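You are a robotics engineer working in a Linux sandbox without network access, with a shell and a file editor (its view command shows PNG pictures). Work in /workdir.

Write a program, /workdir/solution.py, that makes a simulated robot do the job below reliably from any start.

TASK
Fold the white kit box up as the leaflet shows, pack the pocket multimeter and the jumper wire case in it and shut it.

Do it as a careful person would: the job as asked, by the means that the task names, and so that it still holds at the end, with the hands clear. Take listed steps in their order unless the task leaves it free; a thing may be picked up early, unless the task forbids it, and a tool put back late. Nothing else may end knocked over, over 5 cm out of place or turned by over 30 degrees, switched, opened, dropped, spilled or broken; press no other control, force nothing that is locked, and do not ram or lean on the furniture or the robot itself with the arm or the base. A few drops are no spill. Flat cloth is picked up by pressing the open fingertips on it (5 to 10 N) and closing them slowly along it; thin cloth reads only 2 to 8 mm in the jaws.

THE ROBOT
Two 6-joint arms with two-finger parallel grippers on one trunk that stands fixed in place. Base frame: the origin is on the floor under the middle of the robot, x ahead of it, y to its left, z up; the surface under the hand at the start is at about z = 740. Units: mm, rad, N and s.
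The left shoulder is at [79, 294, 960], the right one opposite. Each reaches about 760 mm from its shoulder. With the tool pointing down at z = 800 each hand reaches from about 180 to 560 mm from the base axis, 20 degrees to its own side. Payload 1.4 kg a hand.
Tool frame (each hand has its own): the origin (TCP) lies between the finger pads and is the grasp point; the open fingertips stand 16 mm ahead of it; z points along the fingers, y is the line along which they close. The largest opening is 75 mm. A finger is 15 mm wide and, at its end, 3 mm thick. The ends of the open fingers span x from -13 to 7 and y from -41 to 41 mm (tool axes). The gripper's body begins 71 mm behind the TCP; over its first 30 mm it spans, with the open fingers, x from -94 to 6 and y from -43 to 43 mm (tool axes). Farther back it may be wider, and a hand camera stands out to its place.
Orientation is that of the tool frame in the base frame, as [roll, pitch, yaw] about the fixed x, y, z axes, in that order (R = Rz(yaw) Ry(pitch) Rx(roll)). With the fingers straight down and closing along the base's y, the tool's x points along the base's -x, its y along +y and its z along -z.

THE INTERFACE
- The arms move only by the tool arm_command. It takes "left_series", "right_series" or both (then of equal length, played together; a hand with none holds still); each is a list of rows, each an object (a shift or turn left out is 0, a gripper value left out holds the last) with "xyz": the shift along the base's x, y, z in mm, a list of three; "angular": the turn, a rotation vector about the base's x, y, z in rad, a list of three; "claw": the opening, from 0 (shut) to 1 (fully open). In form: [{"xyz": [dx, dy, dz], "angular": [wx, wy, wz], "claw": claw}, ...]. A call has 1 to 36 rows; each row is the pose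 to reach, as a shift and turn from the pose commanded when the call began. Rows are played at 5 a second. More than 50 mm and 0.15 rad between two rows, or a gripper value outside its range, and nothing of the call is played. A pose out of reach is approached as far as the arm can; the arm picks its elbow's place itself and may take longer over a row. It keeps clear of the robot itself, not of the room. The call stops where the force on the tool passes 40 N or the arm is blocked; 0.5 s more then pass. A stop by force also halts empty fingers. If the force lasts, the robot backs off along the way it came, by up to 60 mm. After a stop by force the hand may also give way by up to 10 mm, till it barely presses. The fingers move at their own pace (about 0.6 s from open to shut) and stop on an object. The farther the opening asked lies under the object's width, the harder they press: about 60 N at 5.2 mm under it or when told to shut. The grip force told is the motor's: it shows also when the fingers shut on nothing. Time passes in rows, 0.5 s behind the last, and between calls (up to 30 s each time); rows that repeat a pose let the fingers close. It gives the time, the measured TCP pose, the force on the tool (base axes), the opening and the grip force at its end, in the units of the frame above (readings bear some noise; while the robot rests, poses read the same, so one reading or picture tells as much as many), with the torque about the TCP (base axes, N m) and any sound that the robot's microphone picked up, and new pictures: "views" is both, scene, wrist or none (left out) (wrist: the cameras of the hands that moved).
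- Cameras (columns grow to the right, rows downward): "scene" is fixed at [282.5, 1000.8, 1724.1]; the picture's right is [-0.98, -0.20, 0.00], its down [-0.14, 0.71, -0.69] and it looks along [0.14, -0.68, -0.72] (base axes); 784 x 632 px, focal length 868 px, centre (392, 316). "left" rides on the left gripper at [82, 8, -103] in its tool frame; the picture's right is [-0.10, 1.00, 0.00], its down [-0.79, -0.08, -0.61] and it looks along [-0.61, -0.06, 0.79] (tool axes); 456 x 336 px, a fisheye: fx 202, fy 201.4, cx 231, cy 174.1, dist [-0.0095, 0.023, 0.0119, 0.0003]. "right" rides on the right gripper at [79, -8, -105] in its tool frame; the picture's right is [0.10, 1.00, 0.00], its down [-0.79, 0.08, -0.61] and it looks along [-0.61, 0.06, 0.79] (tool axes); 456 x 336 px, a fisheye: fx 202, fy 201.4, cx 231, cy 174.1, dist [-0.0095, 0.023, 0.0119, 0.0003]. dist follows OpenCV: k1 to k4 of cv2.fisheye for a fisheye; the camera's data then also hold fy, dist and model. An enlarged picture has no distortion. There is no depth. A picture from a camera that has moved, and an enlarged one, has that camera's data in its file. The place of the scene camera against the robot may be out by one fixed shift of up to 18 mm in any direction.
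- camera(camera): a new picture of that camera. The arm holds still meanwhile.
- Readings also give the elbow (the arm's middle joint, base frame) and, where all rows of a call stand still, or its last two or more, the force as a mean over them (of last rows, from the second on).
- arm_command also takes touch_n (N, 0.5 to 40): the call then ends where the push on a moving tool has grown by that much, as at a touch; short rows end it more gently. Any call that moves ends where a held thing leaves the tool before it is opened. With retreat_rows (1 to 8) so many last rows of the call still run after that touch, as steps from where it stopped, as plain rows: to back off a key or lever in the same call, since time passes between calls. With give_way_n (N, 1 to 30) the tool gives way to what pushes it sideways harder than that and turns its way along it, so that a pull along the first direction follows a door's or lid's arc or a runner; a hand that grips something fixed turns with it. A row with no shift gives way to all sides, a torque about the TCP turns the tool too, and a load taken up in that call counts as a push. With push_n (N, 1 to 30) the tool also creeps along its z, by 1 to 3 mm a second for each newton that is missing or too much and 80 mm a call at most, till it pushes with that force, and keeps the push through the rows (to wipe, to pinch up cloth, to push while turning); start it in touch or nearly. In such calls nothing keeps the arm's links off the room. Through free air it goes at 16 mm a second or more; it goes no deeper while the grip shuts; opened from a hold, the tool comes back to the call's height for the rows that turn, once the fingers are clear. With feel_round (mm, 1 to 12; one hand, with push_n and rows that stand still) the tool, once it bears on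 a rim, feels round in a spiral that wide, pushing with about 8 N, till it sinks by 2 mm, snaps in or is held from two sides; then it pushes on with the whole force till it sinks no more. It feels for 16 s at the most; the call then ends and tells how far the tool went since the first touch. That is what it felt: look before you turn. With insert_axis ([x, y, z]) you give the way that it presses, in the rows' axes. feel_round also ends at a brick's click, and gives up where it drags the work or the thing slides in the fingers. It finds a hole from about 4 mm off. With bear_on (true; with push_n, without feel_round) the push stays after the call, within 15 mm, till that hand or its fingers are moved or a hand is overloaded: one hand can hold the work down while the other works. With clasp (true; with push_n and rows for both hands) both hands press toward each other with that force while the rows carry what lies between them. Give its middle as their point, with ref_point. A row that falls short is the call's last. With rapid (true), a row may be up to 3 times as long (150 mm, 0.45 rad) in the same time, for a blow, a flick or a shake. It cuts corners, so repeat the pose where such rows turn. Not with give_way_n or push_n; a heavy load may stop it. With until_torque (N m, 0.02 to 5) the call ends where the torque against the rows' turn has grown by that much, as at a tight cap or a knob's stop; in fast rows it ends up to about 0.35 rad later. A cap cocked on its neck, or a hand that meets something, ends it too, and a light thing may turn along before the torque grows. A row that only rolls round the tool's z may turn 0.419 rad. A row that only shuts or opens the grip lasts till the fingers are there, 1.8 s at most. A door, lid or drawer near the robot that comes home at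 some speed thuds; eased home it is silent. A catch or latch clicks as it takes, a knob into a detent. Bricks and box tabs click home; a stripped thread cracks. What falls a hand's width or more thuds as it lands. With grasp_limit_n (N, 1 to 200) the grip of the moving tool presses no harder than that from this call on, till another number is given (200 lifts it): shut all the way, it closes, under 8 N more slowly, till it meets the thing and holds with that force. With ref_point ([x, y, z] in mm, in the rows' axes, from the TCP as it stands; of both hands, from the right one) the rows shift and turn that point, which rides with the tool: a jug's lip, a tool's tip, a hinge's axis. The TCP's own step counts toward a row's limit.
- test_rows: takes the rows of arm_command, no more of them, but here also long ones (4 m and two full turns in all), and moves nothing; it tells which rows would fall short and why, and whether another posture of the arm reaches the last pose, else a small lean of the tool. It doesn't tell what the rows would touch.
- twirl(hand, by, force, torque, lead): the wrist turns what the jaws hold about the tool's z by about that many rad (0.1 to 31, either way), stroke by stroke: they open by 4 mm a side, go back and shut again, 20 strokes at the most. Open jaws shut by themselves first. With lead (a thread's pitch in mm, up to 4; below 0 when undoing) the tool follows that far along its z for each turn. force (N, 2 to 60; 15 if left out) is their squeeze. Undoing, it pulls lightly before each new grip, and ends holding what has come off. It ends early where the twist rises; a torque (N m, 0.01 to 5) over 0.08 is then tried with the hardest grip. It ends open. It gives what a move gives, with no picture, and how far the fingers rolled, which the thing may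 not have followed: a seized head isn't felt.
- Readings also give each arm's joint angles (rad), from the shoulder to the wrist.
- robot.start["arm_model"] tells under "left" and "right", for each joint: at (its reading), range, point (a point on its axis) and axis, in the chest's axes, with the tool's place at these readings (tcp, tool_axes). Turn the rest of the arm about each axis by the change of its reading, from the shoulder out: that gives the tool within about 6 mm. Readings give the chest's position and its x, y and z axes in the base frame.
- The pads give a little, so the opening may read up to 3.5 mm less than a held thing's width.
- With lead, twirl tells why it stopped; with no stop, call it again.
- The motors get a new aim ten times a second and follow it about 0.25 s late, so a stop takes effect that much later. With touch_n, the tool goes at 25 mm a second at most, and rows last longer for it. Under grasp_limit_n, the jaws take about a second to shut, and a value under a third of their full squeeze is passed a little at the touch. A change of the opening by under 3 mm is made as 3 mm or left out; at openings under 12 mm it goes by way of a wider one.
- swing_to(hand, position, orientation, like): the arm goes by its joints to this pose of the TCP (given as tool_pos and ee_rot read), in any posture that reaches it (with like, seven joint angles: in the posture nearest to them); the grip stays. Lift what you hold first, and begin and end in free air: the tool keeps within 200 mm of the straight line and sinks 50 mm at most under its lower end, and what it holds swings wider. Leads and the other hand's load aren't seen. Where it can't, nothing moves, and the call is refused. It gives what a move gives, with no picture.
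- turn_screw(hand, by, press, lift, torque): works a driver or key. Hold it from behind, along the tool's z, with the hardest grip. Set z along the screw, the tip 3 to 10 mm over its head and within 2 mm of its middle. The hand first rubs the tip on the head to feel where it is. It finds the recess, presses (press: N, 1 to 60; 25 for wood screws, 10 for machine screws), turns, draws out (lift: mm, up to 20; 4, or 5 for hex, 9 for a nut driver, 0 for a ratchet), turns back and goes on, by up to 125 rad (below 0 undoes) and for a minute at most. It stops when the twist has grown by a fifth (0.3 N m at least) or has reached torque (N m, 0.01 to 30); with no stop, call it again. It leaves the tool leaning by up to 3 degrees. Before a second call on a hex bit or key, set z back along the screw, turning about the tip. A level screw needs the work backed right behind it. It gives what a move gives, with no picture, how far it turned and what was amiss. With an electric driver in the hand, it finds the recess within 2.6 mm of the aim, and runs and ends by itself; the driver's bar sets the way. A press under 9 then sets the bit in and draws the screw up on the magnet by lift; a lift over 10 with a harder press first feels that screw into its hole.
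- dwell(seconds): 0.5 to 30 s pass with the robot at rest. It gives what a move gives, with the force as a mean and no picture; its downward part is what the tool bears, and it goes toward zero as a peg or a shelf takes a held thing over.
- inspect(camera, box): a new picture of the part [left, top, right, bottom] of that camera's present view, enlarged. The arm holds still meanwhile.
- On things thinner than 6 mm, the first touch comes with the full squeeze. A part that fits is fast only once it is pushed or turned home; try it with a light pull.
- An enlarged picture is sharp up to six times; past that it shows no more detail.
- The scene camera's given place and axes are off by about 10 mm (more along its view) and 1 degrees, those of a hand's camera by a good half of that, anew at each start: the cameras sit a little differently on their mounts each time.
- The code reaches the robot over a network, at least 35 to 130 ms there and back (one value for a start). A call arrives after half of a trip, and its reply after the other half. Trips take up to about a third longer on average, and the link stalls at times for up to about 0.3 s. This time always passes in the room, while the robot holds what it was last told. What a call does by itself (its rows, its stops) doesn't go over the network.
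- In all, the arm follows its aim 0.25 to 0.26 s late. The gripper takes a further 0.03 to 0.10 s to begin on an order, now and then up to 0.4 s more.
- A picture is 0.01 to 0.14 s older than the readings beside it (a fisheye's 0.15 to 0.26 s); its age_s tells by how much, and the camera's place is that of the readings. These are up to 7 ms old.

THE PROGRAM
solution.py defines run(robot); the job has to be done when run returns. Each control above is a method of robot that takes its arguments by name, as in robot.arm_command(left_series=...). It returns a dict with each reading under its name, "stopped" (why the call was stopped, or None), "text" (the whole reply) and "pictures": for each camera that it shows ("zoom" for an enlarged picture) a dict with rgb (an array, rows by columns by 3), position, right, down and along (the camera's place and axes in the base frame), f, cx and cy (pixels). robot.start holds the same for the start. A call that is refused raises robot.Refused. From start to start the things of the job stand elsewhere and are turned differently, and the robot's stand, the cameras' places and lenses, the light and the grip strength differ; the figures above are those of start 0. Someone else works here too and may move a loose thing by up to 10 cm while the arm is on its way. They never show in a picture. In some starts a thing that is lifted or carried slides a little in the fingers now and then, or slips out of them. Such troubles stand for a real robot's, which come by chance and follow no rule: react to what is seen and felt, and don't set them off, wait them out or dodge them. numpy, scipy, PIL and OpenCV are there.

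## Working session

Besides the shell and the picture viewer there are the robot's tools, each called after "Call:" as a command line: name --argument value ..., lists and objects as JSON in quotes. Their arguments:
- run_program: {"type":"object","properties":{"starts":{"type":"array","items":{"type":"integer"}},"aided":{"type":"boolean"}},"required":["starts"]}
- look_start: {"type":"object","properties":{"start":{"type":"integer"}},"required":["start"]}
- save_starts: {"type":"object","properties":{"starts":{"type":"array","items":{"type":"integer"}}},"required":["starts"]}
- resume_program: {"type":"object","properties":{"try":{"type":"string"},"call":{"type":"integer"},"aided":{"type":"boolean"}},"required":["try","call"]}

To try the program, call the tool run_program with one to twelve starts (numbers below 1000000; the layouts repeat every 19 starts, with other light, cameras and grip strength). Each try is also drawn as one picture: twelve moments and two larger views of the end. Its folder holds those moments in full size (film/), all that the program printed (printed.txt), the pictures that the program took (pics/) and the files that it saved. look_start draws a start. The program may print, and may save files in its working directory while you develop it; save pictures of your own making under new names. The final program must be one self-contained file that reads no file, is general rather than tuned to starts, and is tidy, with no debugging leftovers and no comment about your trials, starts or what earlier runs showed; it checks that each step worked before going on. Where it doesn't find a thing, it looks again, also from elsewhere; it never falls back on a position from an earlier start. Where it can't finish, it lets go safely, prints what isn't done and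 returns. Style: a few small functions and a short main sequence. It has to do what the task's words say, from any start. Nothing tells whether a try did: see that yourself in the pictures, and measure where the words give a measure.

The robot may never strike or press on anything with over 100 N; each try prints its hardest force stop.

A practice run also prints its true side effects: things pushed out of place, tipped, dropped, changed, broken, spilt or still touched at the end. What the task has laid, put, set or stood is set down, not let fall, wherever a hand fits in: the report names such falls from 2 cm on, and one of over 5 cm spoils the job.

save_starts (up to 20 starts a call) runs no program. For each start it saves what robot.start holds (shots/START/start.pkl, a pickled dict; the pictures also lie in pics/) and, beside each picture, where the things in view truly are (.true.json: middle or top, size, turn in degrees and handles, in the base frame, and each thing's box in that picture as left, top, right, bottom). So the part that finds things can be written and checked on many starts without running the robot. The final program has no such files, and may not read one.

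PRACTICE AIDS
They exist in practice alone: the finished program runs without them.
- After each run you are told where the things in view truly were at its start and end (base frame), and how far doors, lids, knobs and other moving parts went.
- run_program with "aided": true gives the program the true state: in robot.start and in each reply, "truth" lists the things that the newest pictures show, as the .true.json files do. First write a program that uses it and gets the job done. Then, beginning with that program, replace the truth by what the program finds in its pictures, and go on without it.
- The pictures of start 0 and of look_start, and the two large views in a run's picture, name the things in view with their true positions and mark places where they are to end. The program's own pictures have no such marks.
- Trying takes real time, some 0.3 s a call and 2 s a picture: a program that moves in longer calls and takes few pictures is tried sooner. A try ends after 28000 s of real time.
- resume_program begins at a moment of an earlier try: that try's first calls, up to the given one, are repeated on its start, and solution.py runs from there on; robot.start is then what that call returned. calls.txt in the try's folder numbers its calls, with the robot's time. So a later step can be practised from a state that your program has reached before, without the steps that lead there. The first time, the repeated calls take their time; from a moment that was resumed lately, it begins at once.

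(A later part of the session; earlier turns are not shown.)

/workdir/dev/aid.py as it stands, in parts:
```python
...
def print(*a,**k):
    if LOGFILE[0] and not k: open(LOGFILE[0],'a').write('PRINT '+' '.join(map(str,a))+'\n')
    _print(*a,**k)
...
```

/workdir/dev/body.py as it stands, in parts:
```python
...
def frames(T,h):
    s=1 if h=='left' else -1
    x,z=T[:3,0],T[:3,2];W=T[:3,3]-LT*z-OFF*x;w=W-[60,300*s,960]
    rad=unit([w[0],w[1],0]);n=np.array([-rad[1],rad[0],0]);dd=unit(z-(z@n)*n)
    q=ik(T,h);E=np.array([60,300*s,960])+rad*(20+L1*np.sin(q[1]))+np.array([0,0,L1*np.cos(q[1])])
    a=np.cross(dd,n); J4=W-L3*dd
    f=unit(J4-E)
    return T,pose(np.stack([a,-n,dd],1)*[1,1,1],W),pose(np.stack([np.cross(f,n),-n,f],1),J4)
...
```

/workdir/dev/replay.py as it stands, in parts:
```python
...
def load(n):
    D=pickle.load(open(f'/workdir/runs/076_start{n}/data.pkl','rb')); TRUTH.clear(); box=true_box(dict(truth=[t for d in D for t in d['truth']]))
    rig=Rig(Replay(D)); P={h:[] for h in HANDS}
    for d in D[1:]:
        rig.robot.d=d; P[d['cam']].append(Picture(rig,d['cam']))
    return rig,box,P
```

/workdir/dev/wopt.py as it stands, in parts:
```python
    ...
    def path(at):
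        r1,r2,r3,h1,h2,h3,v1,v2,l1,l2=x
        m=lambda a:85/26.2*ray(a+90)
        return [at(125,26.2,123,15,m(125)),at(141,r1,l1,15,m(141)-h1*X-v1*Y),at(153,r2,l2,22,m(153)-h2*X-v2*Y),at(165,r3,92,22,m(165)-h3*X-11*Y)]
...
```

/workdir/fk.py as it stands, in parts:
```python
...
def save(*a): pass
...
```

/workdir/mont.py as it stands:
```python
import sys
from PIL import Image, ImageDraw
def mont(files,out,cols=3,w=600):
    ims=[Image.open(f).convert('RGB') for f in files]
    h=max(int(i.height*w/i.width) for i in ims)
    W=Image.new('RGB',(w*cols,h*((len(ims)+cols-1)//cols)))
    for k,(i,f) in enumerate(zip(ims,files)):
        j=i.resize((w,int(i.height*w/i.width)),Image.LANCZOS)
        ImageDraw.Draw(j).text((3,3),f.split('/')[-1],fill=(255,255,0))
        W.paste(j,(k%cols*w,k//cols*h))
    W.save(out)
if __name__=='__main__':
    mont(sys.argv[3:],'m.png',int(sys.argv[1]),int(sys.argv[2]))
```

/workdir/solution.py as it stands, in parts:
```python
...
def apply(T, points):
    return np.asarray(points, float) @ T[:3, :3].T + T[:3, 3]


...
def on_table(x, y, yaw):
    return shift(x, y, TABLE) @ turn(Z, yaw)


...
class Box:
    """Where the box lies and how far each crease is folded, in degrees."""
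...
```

```bash
cd /workdir && cat > dev/lidcheck.py <<'E'
import sys, json, glob
import numpy as np, cv2
from PIL import Image
sys.path.insert(0,'/workdir')
import solution as S
from scipy.optimize import least_squares
run='runs/109_start134'
cam=json.load(open(run+'/pics/000_scene.json'))
im=Image.open(sorted(glob.glob(run+'/film/*.png'))[-1]).convert('RGB')
k=400/632; ox=(640-784*k)/2
def proj(P):
    d=np.asarray(P)-cam['position']
    z=d@cam['along']
    return np.c_[(d@cam['right']/z*cam['f']+cam['cx'])*k+ox,(d@cam['down']/z*cam['f']+cam['cy'])*k]
z=900/(0.45*640)
def un(p): return np.array(p)/z+[192,180]
obs=un([(222,337),(636,334),(221,239),(639,237),(233,204),(622,198),(239,145),(579,140)])
def model(v):
    b=S.Box(S.on_table(*v[:3]),{'front wall':90,'back wall':v[3],'lid':v[4]})
    fw=b.frames['front wall']; l=b.frames['lid']
    P=np.vstack([S.apply(fw,[(-97,-80.1,0),(97,-80.1,0),(-97,-130,0),(97,-130,0)]),S.apply(l,[(-92.5,282,0),(92.5,282,0),(-92.5,128,0),(92.5,128,0)])])
    return P
r=least_squares(lambda v:np.r_[(proj(model(v))-obs).ravel(),(v[3]-87)*1],[379,44,0,87,94])
print(r.x,r.fun.round(1)); print(model(r.x).round(1))
E
python dev/lidcheck.py
python - <<'E'
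from PIL import Image
import glob, json
for r in sorted(glob.glob('/workdir/runs/10[1-9]_start*')):
    try: c=json.load(open(r+'/pics/000_scene.json'))
    except Exception: continue
    if c['along'][2]>-0.5: print(r,c['position'],c['along'])
E
```

```text
[381.52578183  41.45395695  -2.65107725  87.28926355  88.2450324 ] [-0.7  1.7  0.7  0.1 -1.2  0.1  0.8 -1.4 -1.6  0.   1.7  0.   1.  -2.2
 -0.6 -2.   0.3]
[[280.8 -37.1 740. ]
 [474.6 -46.  740. ]
 [280.8 -37.1 789.9]
 [474.6 -46.  789.9]
 [285.9 -23.1 802. ]
 [470.7 -31.6 802. ]
 [293.  130.3 790. ]
 [477.8 121.7 790. ]]
/workdir/runs/101_start101 [-231.4, 1227.1, 1101.4] [0.4359, -0.8744, -0.213]
/workdir/runs/101_start102 [259.3, 884.7, 1207.3] [0.1462, -0.868, -0.4745]
/workdir/runs/109_start134 [293.0, -781.0, 1047.1] [0.0926, 0.9688, -0.23]
```

```bash
cd /workdir && F=""; for s in 124 125 126 127 128 129 130 131 132 133 134 135; do b=$(ls runs/109_start$s/pics/*.png | sort -V | tail -2 | head -1); F="$F $b"; done; python - $F <<'E'
import sys
from PIL import Image, ImageDraw
W=Image.new('RGB',(4*490,3*400))
for k,f in enumerate(sys.argv[1:]):
    im=Image.open(f).convert('RGB')
    c=im.crop((130,60,340,231)).resize((490,400),Image.LANCZOS)
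    ImageDraw.Draw(c).text((3,3),f,fill=(255,0,0))
    W.paste(c,(k%4*490,k//4*400))
W.save('m.png')
E
python mont.py 2 960 $(ls runs/101_start101/film/*.png | tail -1) $(ls runs/101_start102/film/*.png | tail -1) >/dev/null && cp m.png m2.png
F=""; for s in 124 125 126 127 128 129 130 131 132 133 134 135; do b=$(ls runs/109_start$s/pics/*.png | sort -V | tail -2 | head -1); F="$F $b"; done; python - $F <<'E'
import sys
from PIL import Image, ImageDraw
W=Image.new('RGB',(4*490,3*400))
for k,f in enumerate(sys.argv[1:]):
    im=Image.open(f).convert('RGB')
    c=im.crop((130,60,340,231)).resize((490,400),Image.LANCZOS)
    ImageDraw.Draw(c).text((3,3),f,fill=(255,0,0))
    W.paste(c,(k%4*490,k//4*400))
W.save('m.png')
E
```

```text
(no output)
```

View /workdir/m.png

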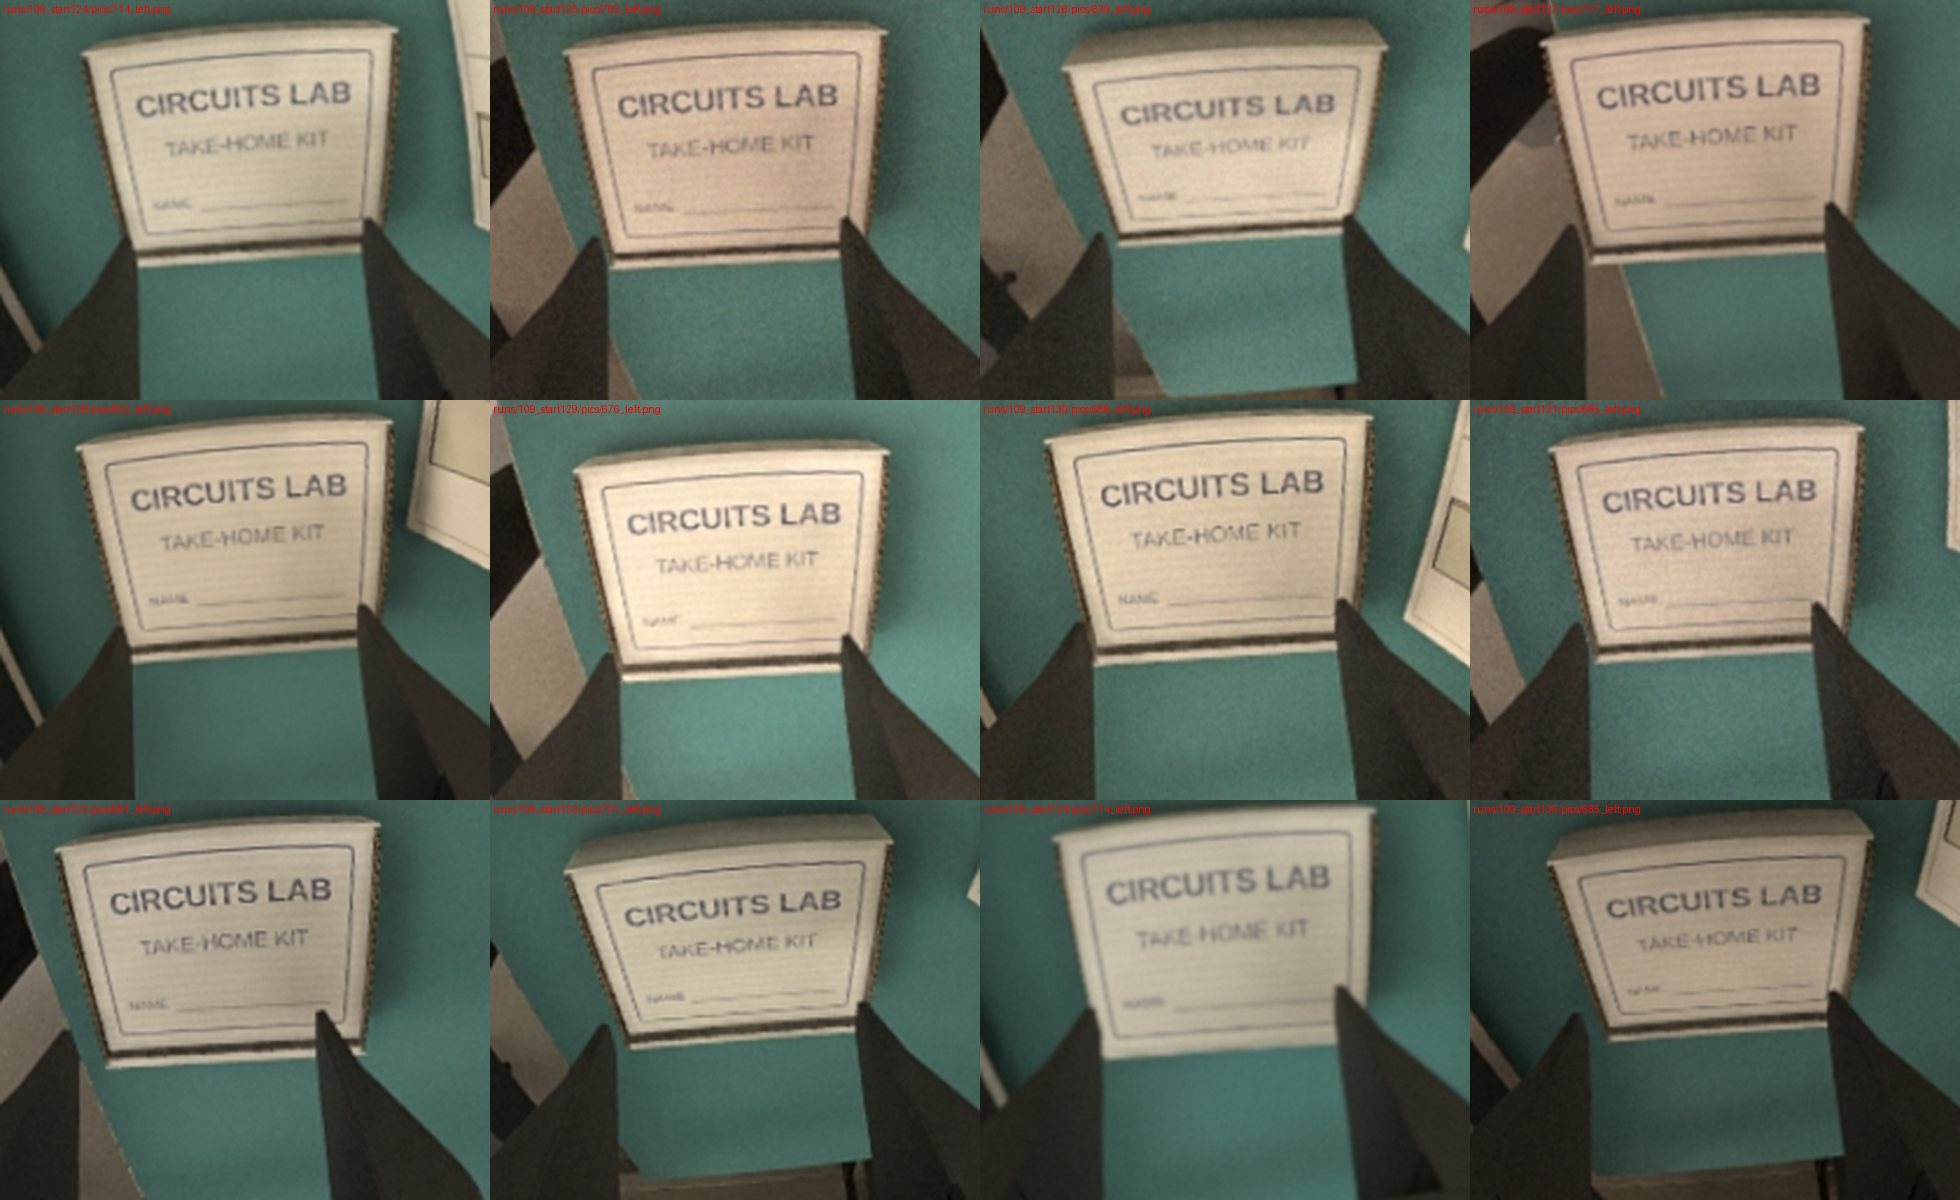

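View /workdir/m2.png

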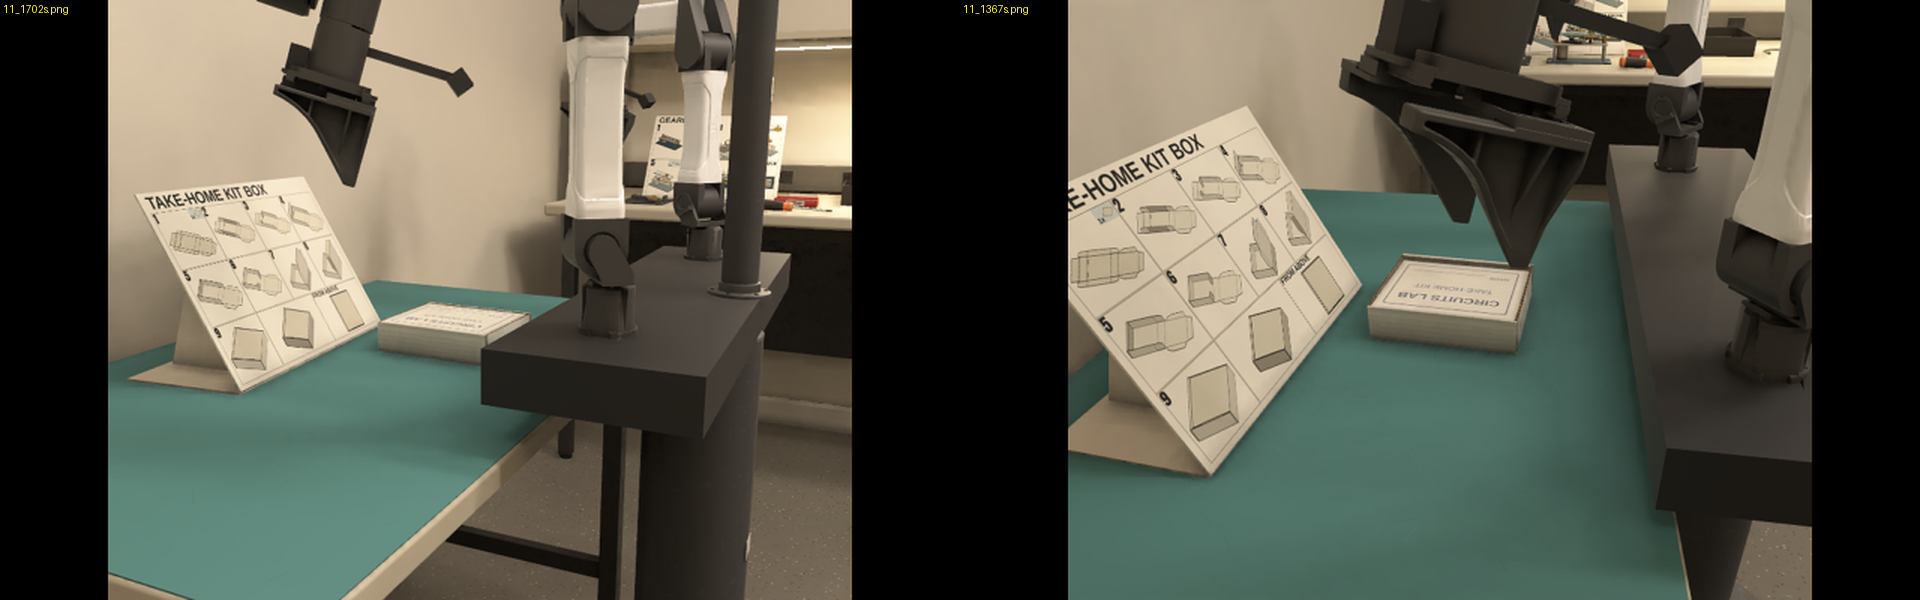

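```bash
cd /workdir; cat dev/build.py; echo ------; cat dev/replay.py | head -80; echo ------; ls -la dev/states | tail -8; ls src 2>/dev/null; ls -t runs | head -3; ls runs | tail -40 | tr '\n' ' '; ls; ls runs/108_start122 runs/107*
```

```text
"""python dev/build.py [dev 'go(robot,batch=True)'] -> solution.py"""
import glob,re,sys
src=''.join(open(f).read() for f in sorted(glob.glob('/workdir/src/*.py')))
if len(sys.argv)>1 and sys.argv[1]=='dev':
    aid=open('/workdir/dev/aid.py').read()
    aid=re.sub(r"for f in sorted\(glob.glob\('/workdir/src.*\n",'',aid)
    out=src+'\n\n'+aid+f"\ndef run(robot): {sys.argv[2] if len(sys.argv)>2 else 'go(robot,batch=True)'}\n"
else:
    out=re.sub(r'(?m)^ *(debug\w*|peek)\(.*\n','',src)
    out=out.replace("        self.tightest = min(room, key=room.get)\n        return room[self.tightest]","        return min(room.values())")
    assert not re.search('debug|peek|tightest|describe',out)
open('/workdir/solution.py','w').write(out); print(len(out.split('\n')),'lines')
------
exec(open('/workdir/dev/aid.py').read())
import time,sys
class Replay:
    def __init__(s,D): s.start=D[0]['reply']
    def camera(s,camera): return dict(pictures={camera:s.d['pic']})
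    def dwell(s,seconds): return {**s.d['reply'],'text':'time'}
def load(n):
    D=pickle.load(open(f'/workdir/runs/076_start{n}/data.pkl','rb')); TRUTH.clear(); box=true_box(dict(truth=[t for d in D for t in d['truth']]))
    rig=Rig(Replay(D)); P={h:[] for h in HANDS}
    for d in D[1:]:
        rig.robot.d=d; P[d['cam']].append(Picture(rig,d['cam']))
    return rig,box,P
------
-rw-r--r--  1 agent agent  47535 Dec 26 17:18 992.9_385.2_186.0_962.6_320.3_71.7_762.6.pkl
-rw-r--r--  1 agent agent  47149 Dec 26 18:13 993.5_386.0_165.7_959.5_328.1_51.0_760.3.pkl
-rw-r--r--  1 agent agent  47588 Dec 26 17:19 995.2_391.2_168.0_962.0_438.3_40.3_757.6.pkl
-rw-r--r--  1 agent agent  75447 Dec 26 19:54 996.8_386.8_188.3_959.5_324.1_66.0_758.8.pkl
-rw-r--r--  1 agent agent  19945 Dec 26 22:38 996.9_375.2_175.2_961.9_323.2_53.1_756.4.pkl
-rw-r--r--  1 agent agent  47728 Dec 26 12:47 998.2_364.5_164.9_962.2_322.2_41.6_754.2.pkl
-rw-r--r--  1 agent agent  74961 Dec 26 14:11 998.7_380.9_115.5_964.2_429.5_33.7_756.4.pkl
-rw-r--r--  1 agent agent  47578 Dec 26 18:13 999.4_378.9_169.4_962.9_322.1_88.4_762.2.pkl
a_geometry.py
b_motion.py
c_vision.py
d_folding.py
e_packing.py
f_job.py
109_start126
109_start128
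109_start133
105_start46 105_start47 105_start49 105_start51 105_start52 105_start53 105_start54 105_start60 105_start61 105_start62 105_start79 106_start112 106_start113 106_start114 106_start115 106_start116 106_start117 106_start118 106_start119 106_start120 106_start121 106_start122 106_start123 107_start121 107_start122 108_start120 108_start121 108_start122 109_start124 109_start125 109_start126 109_start127 109_start128 109_start129 109_start130 109_start131 109_start132 109_start133 109_start134 109_start135 __pycache__
all_scene.png
at.sh
data.pkl
dev
fk.py
geo.py
go.sh
last.sh
lg.sh
lk.sh
m.png
m2.png
m_final.png
m_final2.png
mont.py
pics
rect.png
rect.py
rectall.py
runs
shots
solution.py
src
start0
runs/107_start121:
calls.txt
film
film.png
fit001.jpg
fit002.jpg
fit003.jpg
fit004.jpg
fit005.jpg
fit006.jpg
fit007.jpg
fit008.jpg
fit009.jpg
fit010.jpg
log.txt
pics
printed.txt
shot001.pkl
shot002.pkl
shot003.pkl
shot004.pkl
shot005.pkl
shot006.pkl
shot007.pkl
shot008.pkl
shot009.pkl
shot010.pkl
shot011.pkl
shot012.pkl
shot013.pkl
shot014.pkl
shot015.pkl
shot016.pkl
solution.py

runs/107_start122:
calls.txt
film
film.png
fit001.jpg
fit002.jpg
fit003.jpg
fit004.jpg
fit005.jpg
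fit006.jpg
fit007.jpg
fit008.jpg
fit009.jpg
fit010.jpg
log.txt
pics
printed.txt
shot001.pkl
shot002.pkl
shot003.pkl
shot004.pkl
shot005.pkl
shot006.pkl
shot007.pkl
shot008.pkl
shot009.pkl
shot010.pkl
shot011.pkl
shot012.pkl
shot013.pkl
shot014.pkl
shot015.pkl
shot016.pkl
solution.py

runs/108_start122:
calls.txt
film
film.png
fit001.jpg
fit002.jpg
fit003.jpg
fit004.jpg
fit005.jpg
fit006.jpg
fit007.jpg
fit008.jpg
fit009.jpg
fit010.jpg
log.txt
pics
printed.txt
shot001.pkl
shot002.pkl
shot003.pkl
shot004.pkl
shot005.pkl
shot006.pkl
shot007.pkl
shot008.pkl
shot009.pkl
shot010.pkl
shot011.pkl
shot012.pkl
shot013.pkl
shot014.pkl
shot015.pkl
shot016.pkl
shot017.pkl
shot018.pkl
shot019.pkl
shot020.pkl
shot021.pkl
shot022.pkl
solution.py
```

```bash
cd /workdir && sed -n 336,630p solution.py
```

```text
# ---------------------------------------------------------------- moving

class Step(NamedTuple):
    """Where a hand is truly to be, how wide open, and with what force it is to push there."""
    pose: np.ndarray
    width: float
    force: np.ndarray = np.zeros(3)
    at: np.ndarray = TIP

    def moved(self, offset):
        return self._replace(pose=shift(*offset) @ self.pose)

    def lifted(self, height):
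        return Step(shift(0, 0, height) @ self.pose, self.width, at=self.at)

    def back(self, distance):
        return Step(self.pose @ shift(0, 0, -distance), self.width)

    def toward(self, other, share):
        return Step(blend(self.pose, other.pose, share),
                    *(a + (b - a) * share for a, b in zip(self[1:], other[1:])))


def other(hand):
    return HANDS[hand == 'left']


def parked(hand):
    return Step(chain(hand, np.array([-0.6, 0.0, 1.55, 1.3, np.pi / 2, 0]))[0], WIDEST)


def stride(A, B, pace):
    """How many rows it takes from one pose to the next at so many mm a row."""
    angle = np.linalg.norm(rotvec(B[:3, :3] @ A[:3, :3].T))
    return max(np.linalg.norm(B[:3, 3] - A[:3, 3]), 310 * angle) / pace


def apart(bulk, other_bulk):
    """The room between two arms, the lesser of that in their true and in their commanded postures."""
    pairs = zip(*(b[:, :, FINGERTIP_BALLS:].reshape(2, -1, 4) for b in (bulk, other_bulk)))
    return min((cdist(a[:, :3], b[:, :3]) - a[:, 3:] - b[:, 3]).min() for a, b in pairs) - 8


class Arm:
    def __init__(self, hand, reply):
        self.hand = hand
        self.errors = ARM_ERRORS
        self.mount = None  # the camera's frame in the tool's
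        self.trim = np.zeros(6)  # what is added to the command against the joints' friction
        self.read(reply)
        self.command = self.reading
        self.step = Step(self.pose, WIDEST)

    def read(self, reply):
        turned = Rotation.from_euler('xyz', reply[self.hand + '_ee_rot']).as_matrix()
        self.reading = pose(turned, reply[self.hand + '_tool_pos'])
        self.width, self.joints = reply[self.hand + '_gripper_width'], reply[self.hand + '_joint angles']

    @property
    def pose(self):
        return true_pose(self.hand, self.reading, self.errors)

    def give(self, step):
        """How far the soft joints give under the step's force, and how far the tool then lags and turns."""
        T, axes, points = chain(self.hand, joints_for(self.hand, step.pose))
        give = np.cross(axes, apply(T, step.at) - points) @ step.force / JOINT_STIFFNESS
        return give, np.linalg.norm(give @ np.cross(axes, T[:3, 3] - points)), np.linalg.norm(give @ axes)

    def strain(self, step):
        """The joints' give, cut back to what is allowed, and what share of that the step asks for."""
        if not step.force.any():
            return np.zeros(6), 0
        give, lag, angle = self.give(step)
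        share = max(lag / 145, angle / 0.42, np.abs(give).max() / 0.26)
        return give / max(share, 1), share

    def softness(self, step):
        """An arm that lags far under little force is stopped as blocked. What share of that lag the step asks for."""
        return max((self.give(step)[1] - 3.7 * np.linalg.norm(step.force)) / 42, self.strain(step)[1], 1)

    def aim(self, step):
        """The joint angles to command so that the arm truly rests at the step's pose under the step's force."""
        q = joints_for(self.hand, inverse(footing(self.hand, self.errors)) @ step.pose)
        return q - self.errors[:6] + self.strain(step)[0]

    def command_for(self, step):
        return chain(self.hand, np.clip(self.aim(step) + self.trim, *(JOINT_RANGE + (0.01, -0.01)).T))[0]

    def postures(self, steps):
        """The joint angles at the steps: as they truly will be, and as they are commanded."""
        return np.array([[joints_for(self.hand, step.pose) for step in steps], [self.aim(step) for step in steps]])

    def bulk(self, steps, postures=None, width=None):
        return np.array([[arm_balls(self.hand, q, width or step.width) for q, step in zip(angles, steps)]
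                         for angles in (self.postures(steps) if postures is None else postures)])


class Rig:
    """The robot's two arms and what they must keep clear of."""

    def __init__(self, robot):
        self.robot = robot
        self.arms = {hand: Arm(hand, robot.start) for hand in HANDS}
        self.belief = Belief()
        self.things = {}  # blocks, by name
        self.faces = {}  # the patterns on the items' tops
        self.astray = set()  # the items that have to be looked for
        self.table = None  # the corners of its top
        self.worker = 'left'  # the hand that last came to the box
        self.leads = dict.fromkeys(PANELS, 0.0)  # how much harder a finger is to push inward on each panel
        self.clicks = 0

    @property
    def box(self):
        return self.belief.box

    def note(self, reply):
        for arm in self.arms.values():
            arm.read(reply)
        self.clicks += ''.join(re.findall('heard.*', reply['text'])).count('click')
        return reply

    def wait(self, seconds):
        self.note(self.robot.dwell(seconds=seconds))

    def play(self, hand, steps, pace=10, rest=0, squeeze=None):
        """Lead a hand through the steps at so many mm a row. Returns what a stop has left of them."""
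        arm, rows = self.arms[hand], []
        last, command = arm.step, arm.command
        for step in steps:
            count = int(max(stride(last.pose, step.pose, pace), stride(command, arm.command_for(step), pace))) + 1
            for i in range(count):
                between = last.toward(step, (i + 1) / count)
                aim = arm.command_for(between)
                parts = int(stride(command, aim, 45)) + 1
                rows += [(blend(command, aim, (k + 1) / parts), between) for k in range(parts)]
                command = aim
            last = step
        rows += rows[-1:] * rest
        options = {'grasp_limit_n': squeeze} if squeeze else {}
        for first in range(0, len(rows), 36):
            part = rows[first:first + 36]
            series = [{'xyz': (T[:3, 3] - arm.command[:3, 3]).tolist(),
                       'angular': rotvec(T[:3, :3] @ arm.command[:3, :3].T).tolist(),
                       'claw': float(np.clip(step.width / WIDEST, 0, 1))} for T, step in part]
            reply = self.note(self.robot.arm_command(**{hand + '_series': series}, **options))
            arm.command, arm.step = part[-1]
            if reply['stopped'] or 'out of reach' in reply['text']:
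                row = re.search(r'row (\d+)', reply['stopped'] or '')
                left = [step for _, step in rows[first + (min(int(row[1]), len(part)) - 1 if row else 0):]]
                arm.trim = np.zeros(6)
                self.anchor(hand, left[0].width if reply['stopped'] else arm.step.width)
                if reply['stopped']:
                    self.resume(other(hand))
                elif np.linalg.norm(left[-1].force) < 1.5 and stride(arm.pose, left[-1].pose, 20) < 1:
                    break
                return left
        return []

    def anchor(self, hand, width):
        """After a stop the commanded pose is not known. Command the pose that is read."""
        arm = self.arms[hand]
        arm.command, arm.step = arm.reading, Step(arm.pose, width)
        with contextlib.suppress(self.robot.Refused):
            self.note(self.robot.swing_to(
                hand=hand, position=arm.reading[:3, 3].tolist(), like=list(arm.joints),
                orientation=Rotation.from_matrix(arm.reading[:3, :3]).as_euler('xyz').tolist()))

    def resume(self, hand):
        """A stop slackens both arms. Bring the one that stood still back to its step and its force."""
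        step = self.arms[hand].step
        self.anchor(hand, step.width)
        self.move(hand, [step], pace=20)

    def move(self, hand, steps, **options):
        """As play, but it takes the way up again after a stop, with less force."""
        for _ in range(4):
            steps = [step._replace(force=0.85 * step.force) for step in self.play(hand, steps, **options)]
            if not steps:
                return
        raise Failed(f'the {hand} hand is held up')

    def settle(self, hand, within=1.0):
        """Lead the command on till the hand has truly come to its step."""
        arm = self.arms[hand]
        for _ in range(3):
            if stride(arm.pose, arm.step.pose, within) < 1:
                break
            arm.trim = np.clip(arm.trim + joints_for(hand, arm.step.pose) - joints_for(hand, arm.pose), -0.15, 0.15)
            self.move(hand, [arm.step], pace=20, rest=1)

    def grip(self, hand, width, squeeze=FIRM):
        self.move(hand, [self.arms[hand].step._replace(width=width)], rest=2, squeeze=squeeze)
        return self.arms[hand].width

    def clearance(self, hand, steps, box=None, moving=(), working=True, mate=None, but=(), also=()):
        """The least room, in mm, that the arm has at these steps from its joints' ends and from all around."""
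        arm, rest = self.arms[hand], self.arms[other(hand)]
        postures = arm.postures(steps)
        angles = postures.reshape(-1, 6)
        room = {'joints': 150 * np.minimum(angles - JOINT_RANGE[:, 0], JOINT_RANGE[:, 1] - angles).min()}
        room['strain'] = np.interp(max(arm.strain(step)[1] for step in steps), (0.9, 1.1, 1.45, 2), (25, 6, 0, -30))
        if min(room.values()) > -10:
            both = arm.bulk(steps, postures)
            room['arm'] = apart(both, rest.bulk([rest.step]) if mate is None else mate)
            wide = arm.bulk(steps, np.linspace(*postures, 3), WIDEST).reshape(-1, 4)
            room['stand'] = min(block.gaps(wide).min() - 24 for block in STAND)
            room['foot'] = FEET[hand].gaps(both[:, :, :GRIPPER_BALLS].reshape(-1, 4)).min() - 12
            bulk = both[0, :, FINGERTIP_BALLS if working else 0:].reshape(-1, 4)
            for block in [TABLE_TOP, *(box or self.box).blocks(moving), *also]:
                room[block.name] = min(2 * block.gaps(bulk).min(), room.get(block.name, np.inf))
            for name, block in self.things.items():
                if name not in but:
                    room[name] = block.gaps(both[0].reshape(-1, 4)).min() - 8
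        return min(room.values())

    def alone(self, hand, steps, **options):
        """The clearance with the other arm parked."""
        return self.clearance(hand, steps, mate=self.arms[other(hand)].bulk([parked(other(hand))]), **options)

    def let_go(self, hand):
        """If a hand is pressing on something, lift it off."""
        step = self.arms[hand].step
        if step.force.any():
            self.give_way(other(hand), [step.lifted(60)])
            self.move(hand, [step.lifted(0), step.lifted(60)], pace=20)

    def give_way(self, hand, steps):
        """Park a hand if it is idle and in the way of the other one's steps. Returns whether it was."""
        in_way = self.idle(hand) and apart(self.arms[other(hand)].bulk(steps), self.arms[hand].bulk([self.arms[hand].step])) < 12
        if in_way:
            self.move(hand, self.way_to(hand, parked(hand))[0], pace=42)
        return in_way

    def way_to(self, hand, goal):
        """The lowest way through free air that has room enough, or else the one with the most, and that room."""
        start = self.arms[hand].step
        ends = min(self.clearance(hand, [start, goal], working=False), 16)
        home, best = joints_for(hand, parked(hand).pose), (None, -np.inf)
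        for lift, homeward in sorted(itertools.product((0, 50, 100, 150), (0, 0.3, 0.6, 1)), key=lambda w: w[0] + 200 * w[1]):
            a, b = (joints_for(hand, step.moved(lift * Z).pose) for step in (start, goal))
            middle = (a + b) / 2 * (1 - homeward) + home * homeward
            arc = [*np.linspace(a, middle, 6, endpoint=False), *np.linspace(middle, b, 7)]
            way = [Step(chain(hand, q)[0], goal.width) for q in arc]
            way = [start.moved(lift / 2 * Z)] + way + [goal.moved(lift / 2 * Z), goal]
            best = max(best, (way, self.clearance(hand, way, working=False)), key=lambda pair: pair[1])
            if best[1] > ends - 2:
                break
        return thinned([start] + best[0], 40), best[1]

    def travel(self, hand, goal):
        """Bring a hand to a step through free air."""
        self.let_go(hand)
        arm = self.arms[hand]
        arm.trim, arm.errors = np.zeros(6), self.belief.errors(hand)
        way, room = self.way_to(hand, goal)
        if self.give_way(other(hand), way):
            way, room = self.way_to(hand, goal)
        self.move(hand, way, pace=42)

    def idle(self, hand):
        return not self.arms[hand].step.force.any()

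    def park(self, hand):
        if stride(self.arms[hand].step.pose, parked(hand).pose, 10) > 1:
            self.travel(hand, parked(hand))


def thinned(steps, pace):
    """The steps after the first, without those that lie less than a row apart."""
    kept = steps[:1]
    for step, following in zip(steps[1:], steps[2:]):
        if stride(kept[-1].pose, following.pose, pace) > 1:
            kept.append(step)
    return kept[1:] + steps[-1:]


def best_of(what, options, room_of):
    """The option that leaves the most room, less what it costs. Options are pairs of cost and choice."""
    best = (-np.inf, -np.inf, None)
    for cost, option in sorted(options, key=lambda pair: pair[0]):
        if 20 - cost <= best[0]:
            break
        room = room_of(option)
        merit = np.interp(room, (-100, -2, 0, 6, 20), (-2000, -1000, -30, 6, 20)) - cost
        if merit > best[0]:
            best = merit, room, option
    if best[1] < -2:
        raise NoRoom(f'no room to {what}')
    return best[2]


# ---------------------------------------------------------------- seeing

class Picture:
```

```bash
cd /workdir && F=$(ls runs/109_start134/pics/*.png | sort -V | tail -9); python mont.py 3 640 $F; diff <(tail -42 runs/109_start134/calls.txt | awk '{printf "%.1f %s\n",$2-p,$4; p=$2}') <(tail -42 runs/109_start135/calls.txt | awk '{printf "%.1f %s\n",$2-p,$4; p=$2}') -y -W 60
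```

```text
1381.5 arm_command	     |	1290.3 arm_command
1.2 dwell		     |	1.1 dwell
0.1 camera		     <
4.8 arm_command		     <
1.2 dwell		     <
0.1 camera			0.1 camera
4.6 arm_command			4.6 arm_command
1.1 dwell			1.1 dwell
0.2 camera		     |	0.1 camera
			     >	4.8 arm_command
			     >	1.1 dwell
			     >	0.1 camera
1.9 arm_command			1.9 arm_command
1.0 arm_command			1.0 arm_command
1.1 arm_command		     <
1.0 arm_command			1.0 arm_command
1.9 arm_command		     |	1.0 arm_command
			     >	1.8 arm_command
3.1 arm_command			3.1 arm_command
1.2 dwell		     |	1.1 dwell
0.1 camera			0.1 camera
2.1 arm_command			2.1 arm_command
1.1 arm_command		     |	1.0 arm_command
1.6 arm_command			1.6 arm_command
7.9 arm_command		     |	7.8 arm_command
4.4 arm_command			4.4 arm_command
2.7 arm_command		     |	2.6 arm_command
1.6 arm_command			1.6 arm_command
1.5 arm_command		     <
1.4 arm_command			1.4 arm_command
1.5 arm_command		     |	1.4 arm_command
1.2 arm_command		     |	1.4 arm_command
			     >	1.3 arm_command
3.2 arm_command			3.2 arm_command
5.7 arm_command		     |	5.8 arm_command
1.1 arm_command		     |	1.0 arm_command
6.6 dwell			6.6 dwell
1.5 arm_command		     <
1.4 arm_command			1.4 arm_command
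2.3 arm_command		     |	1.4 arm_command
4.7 arm_command		     |	2.2 arm_command
			     >	3.4 arm_command
1.1 dwell			1.1 dwell
0.2 camera		     <
1.6 arm_command		     <
1.2 dwell		     <
0.1 camera			0.1 camera
7.4 arm_command		     |	1.8 arm_command
			     >	1.1 dwell
			     >	0.0 camera
			     >	7.5 arm_command
```

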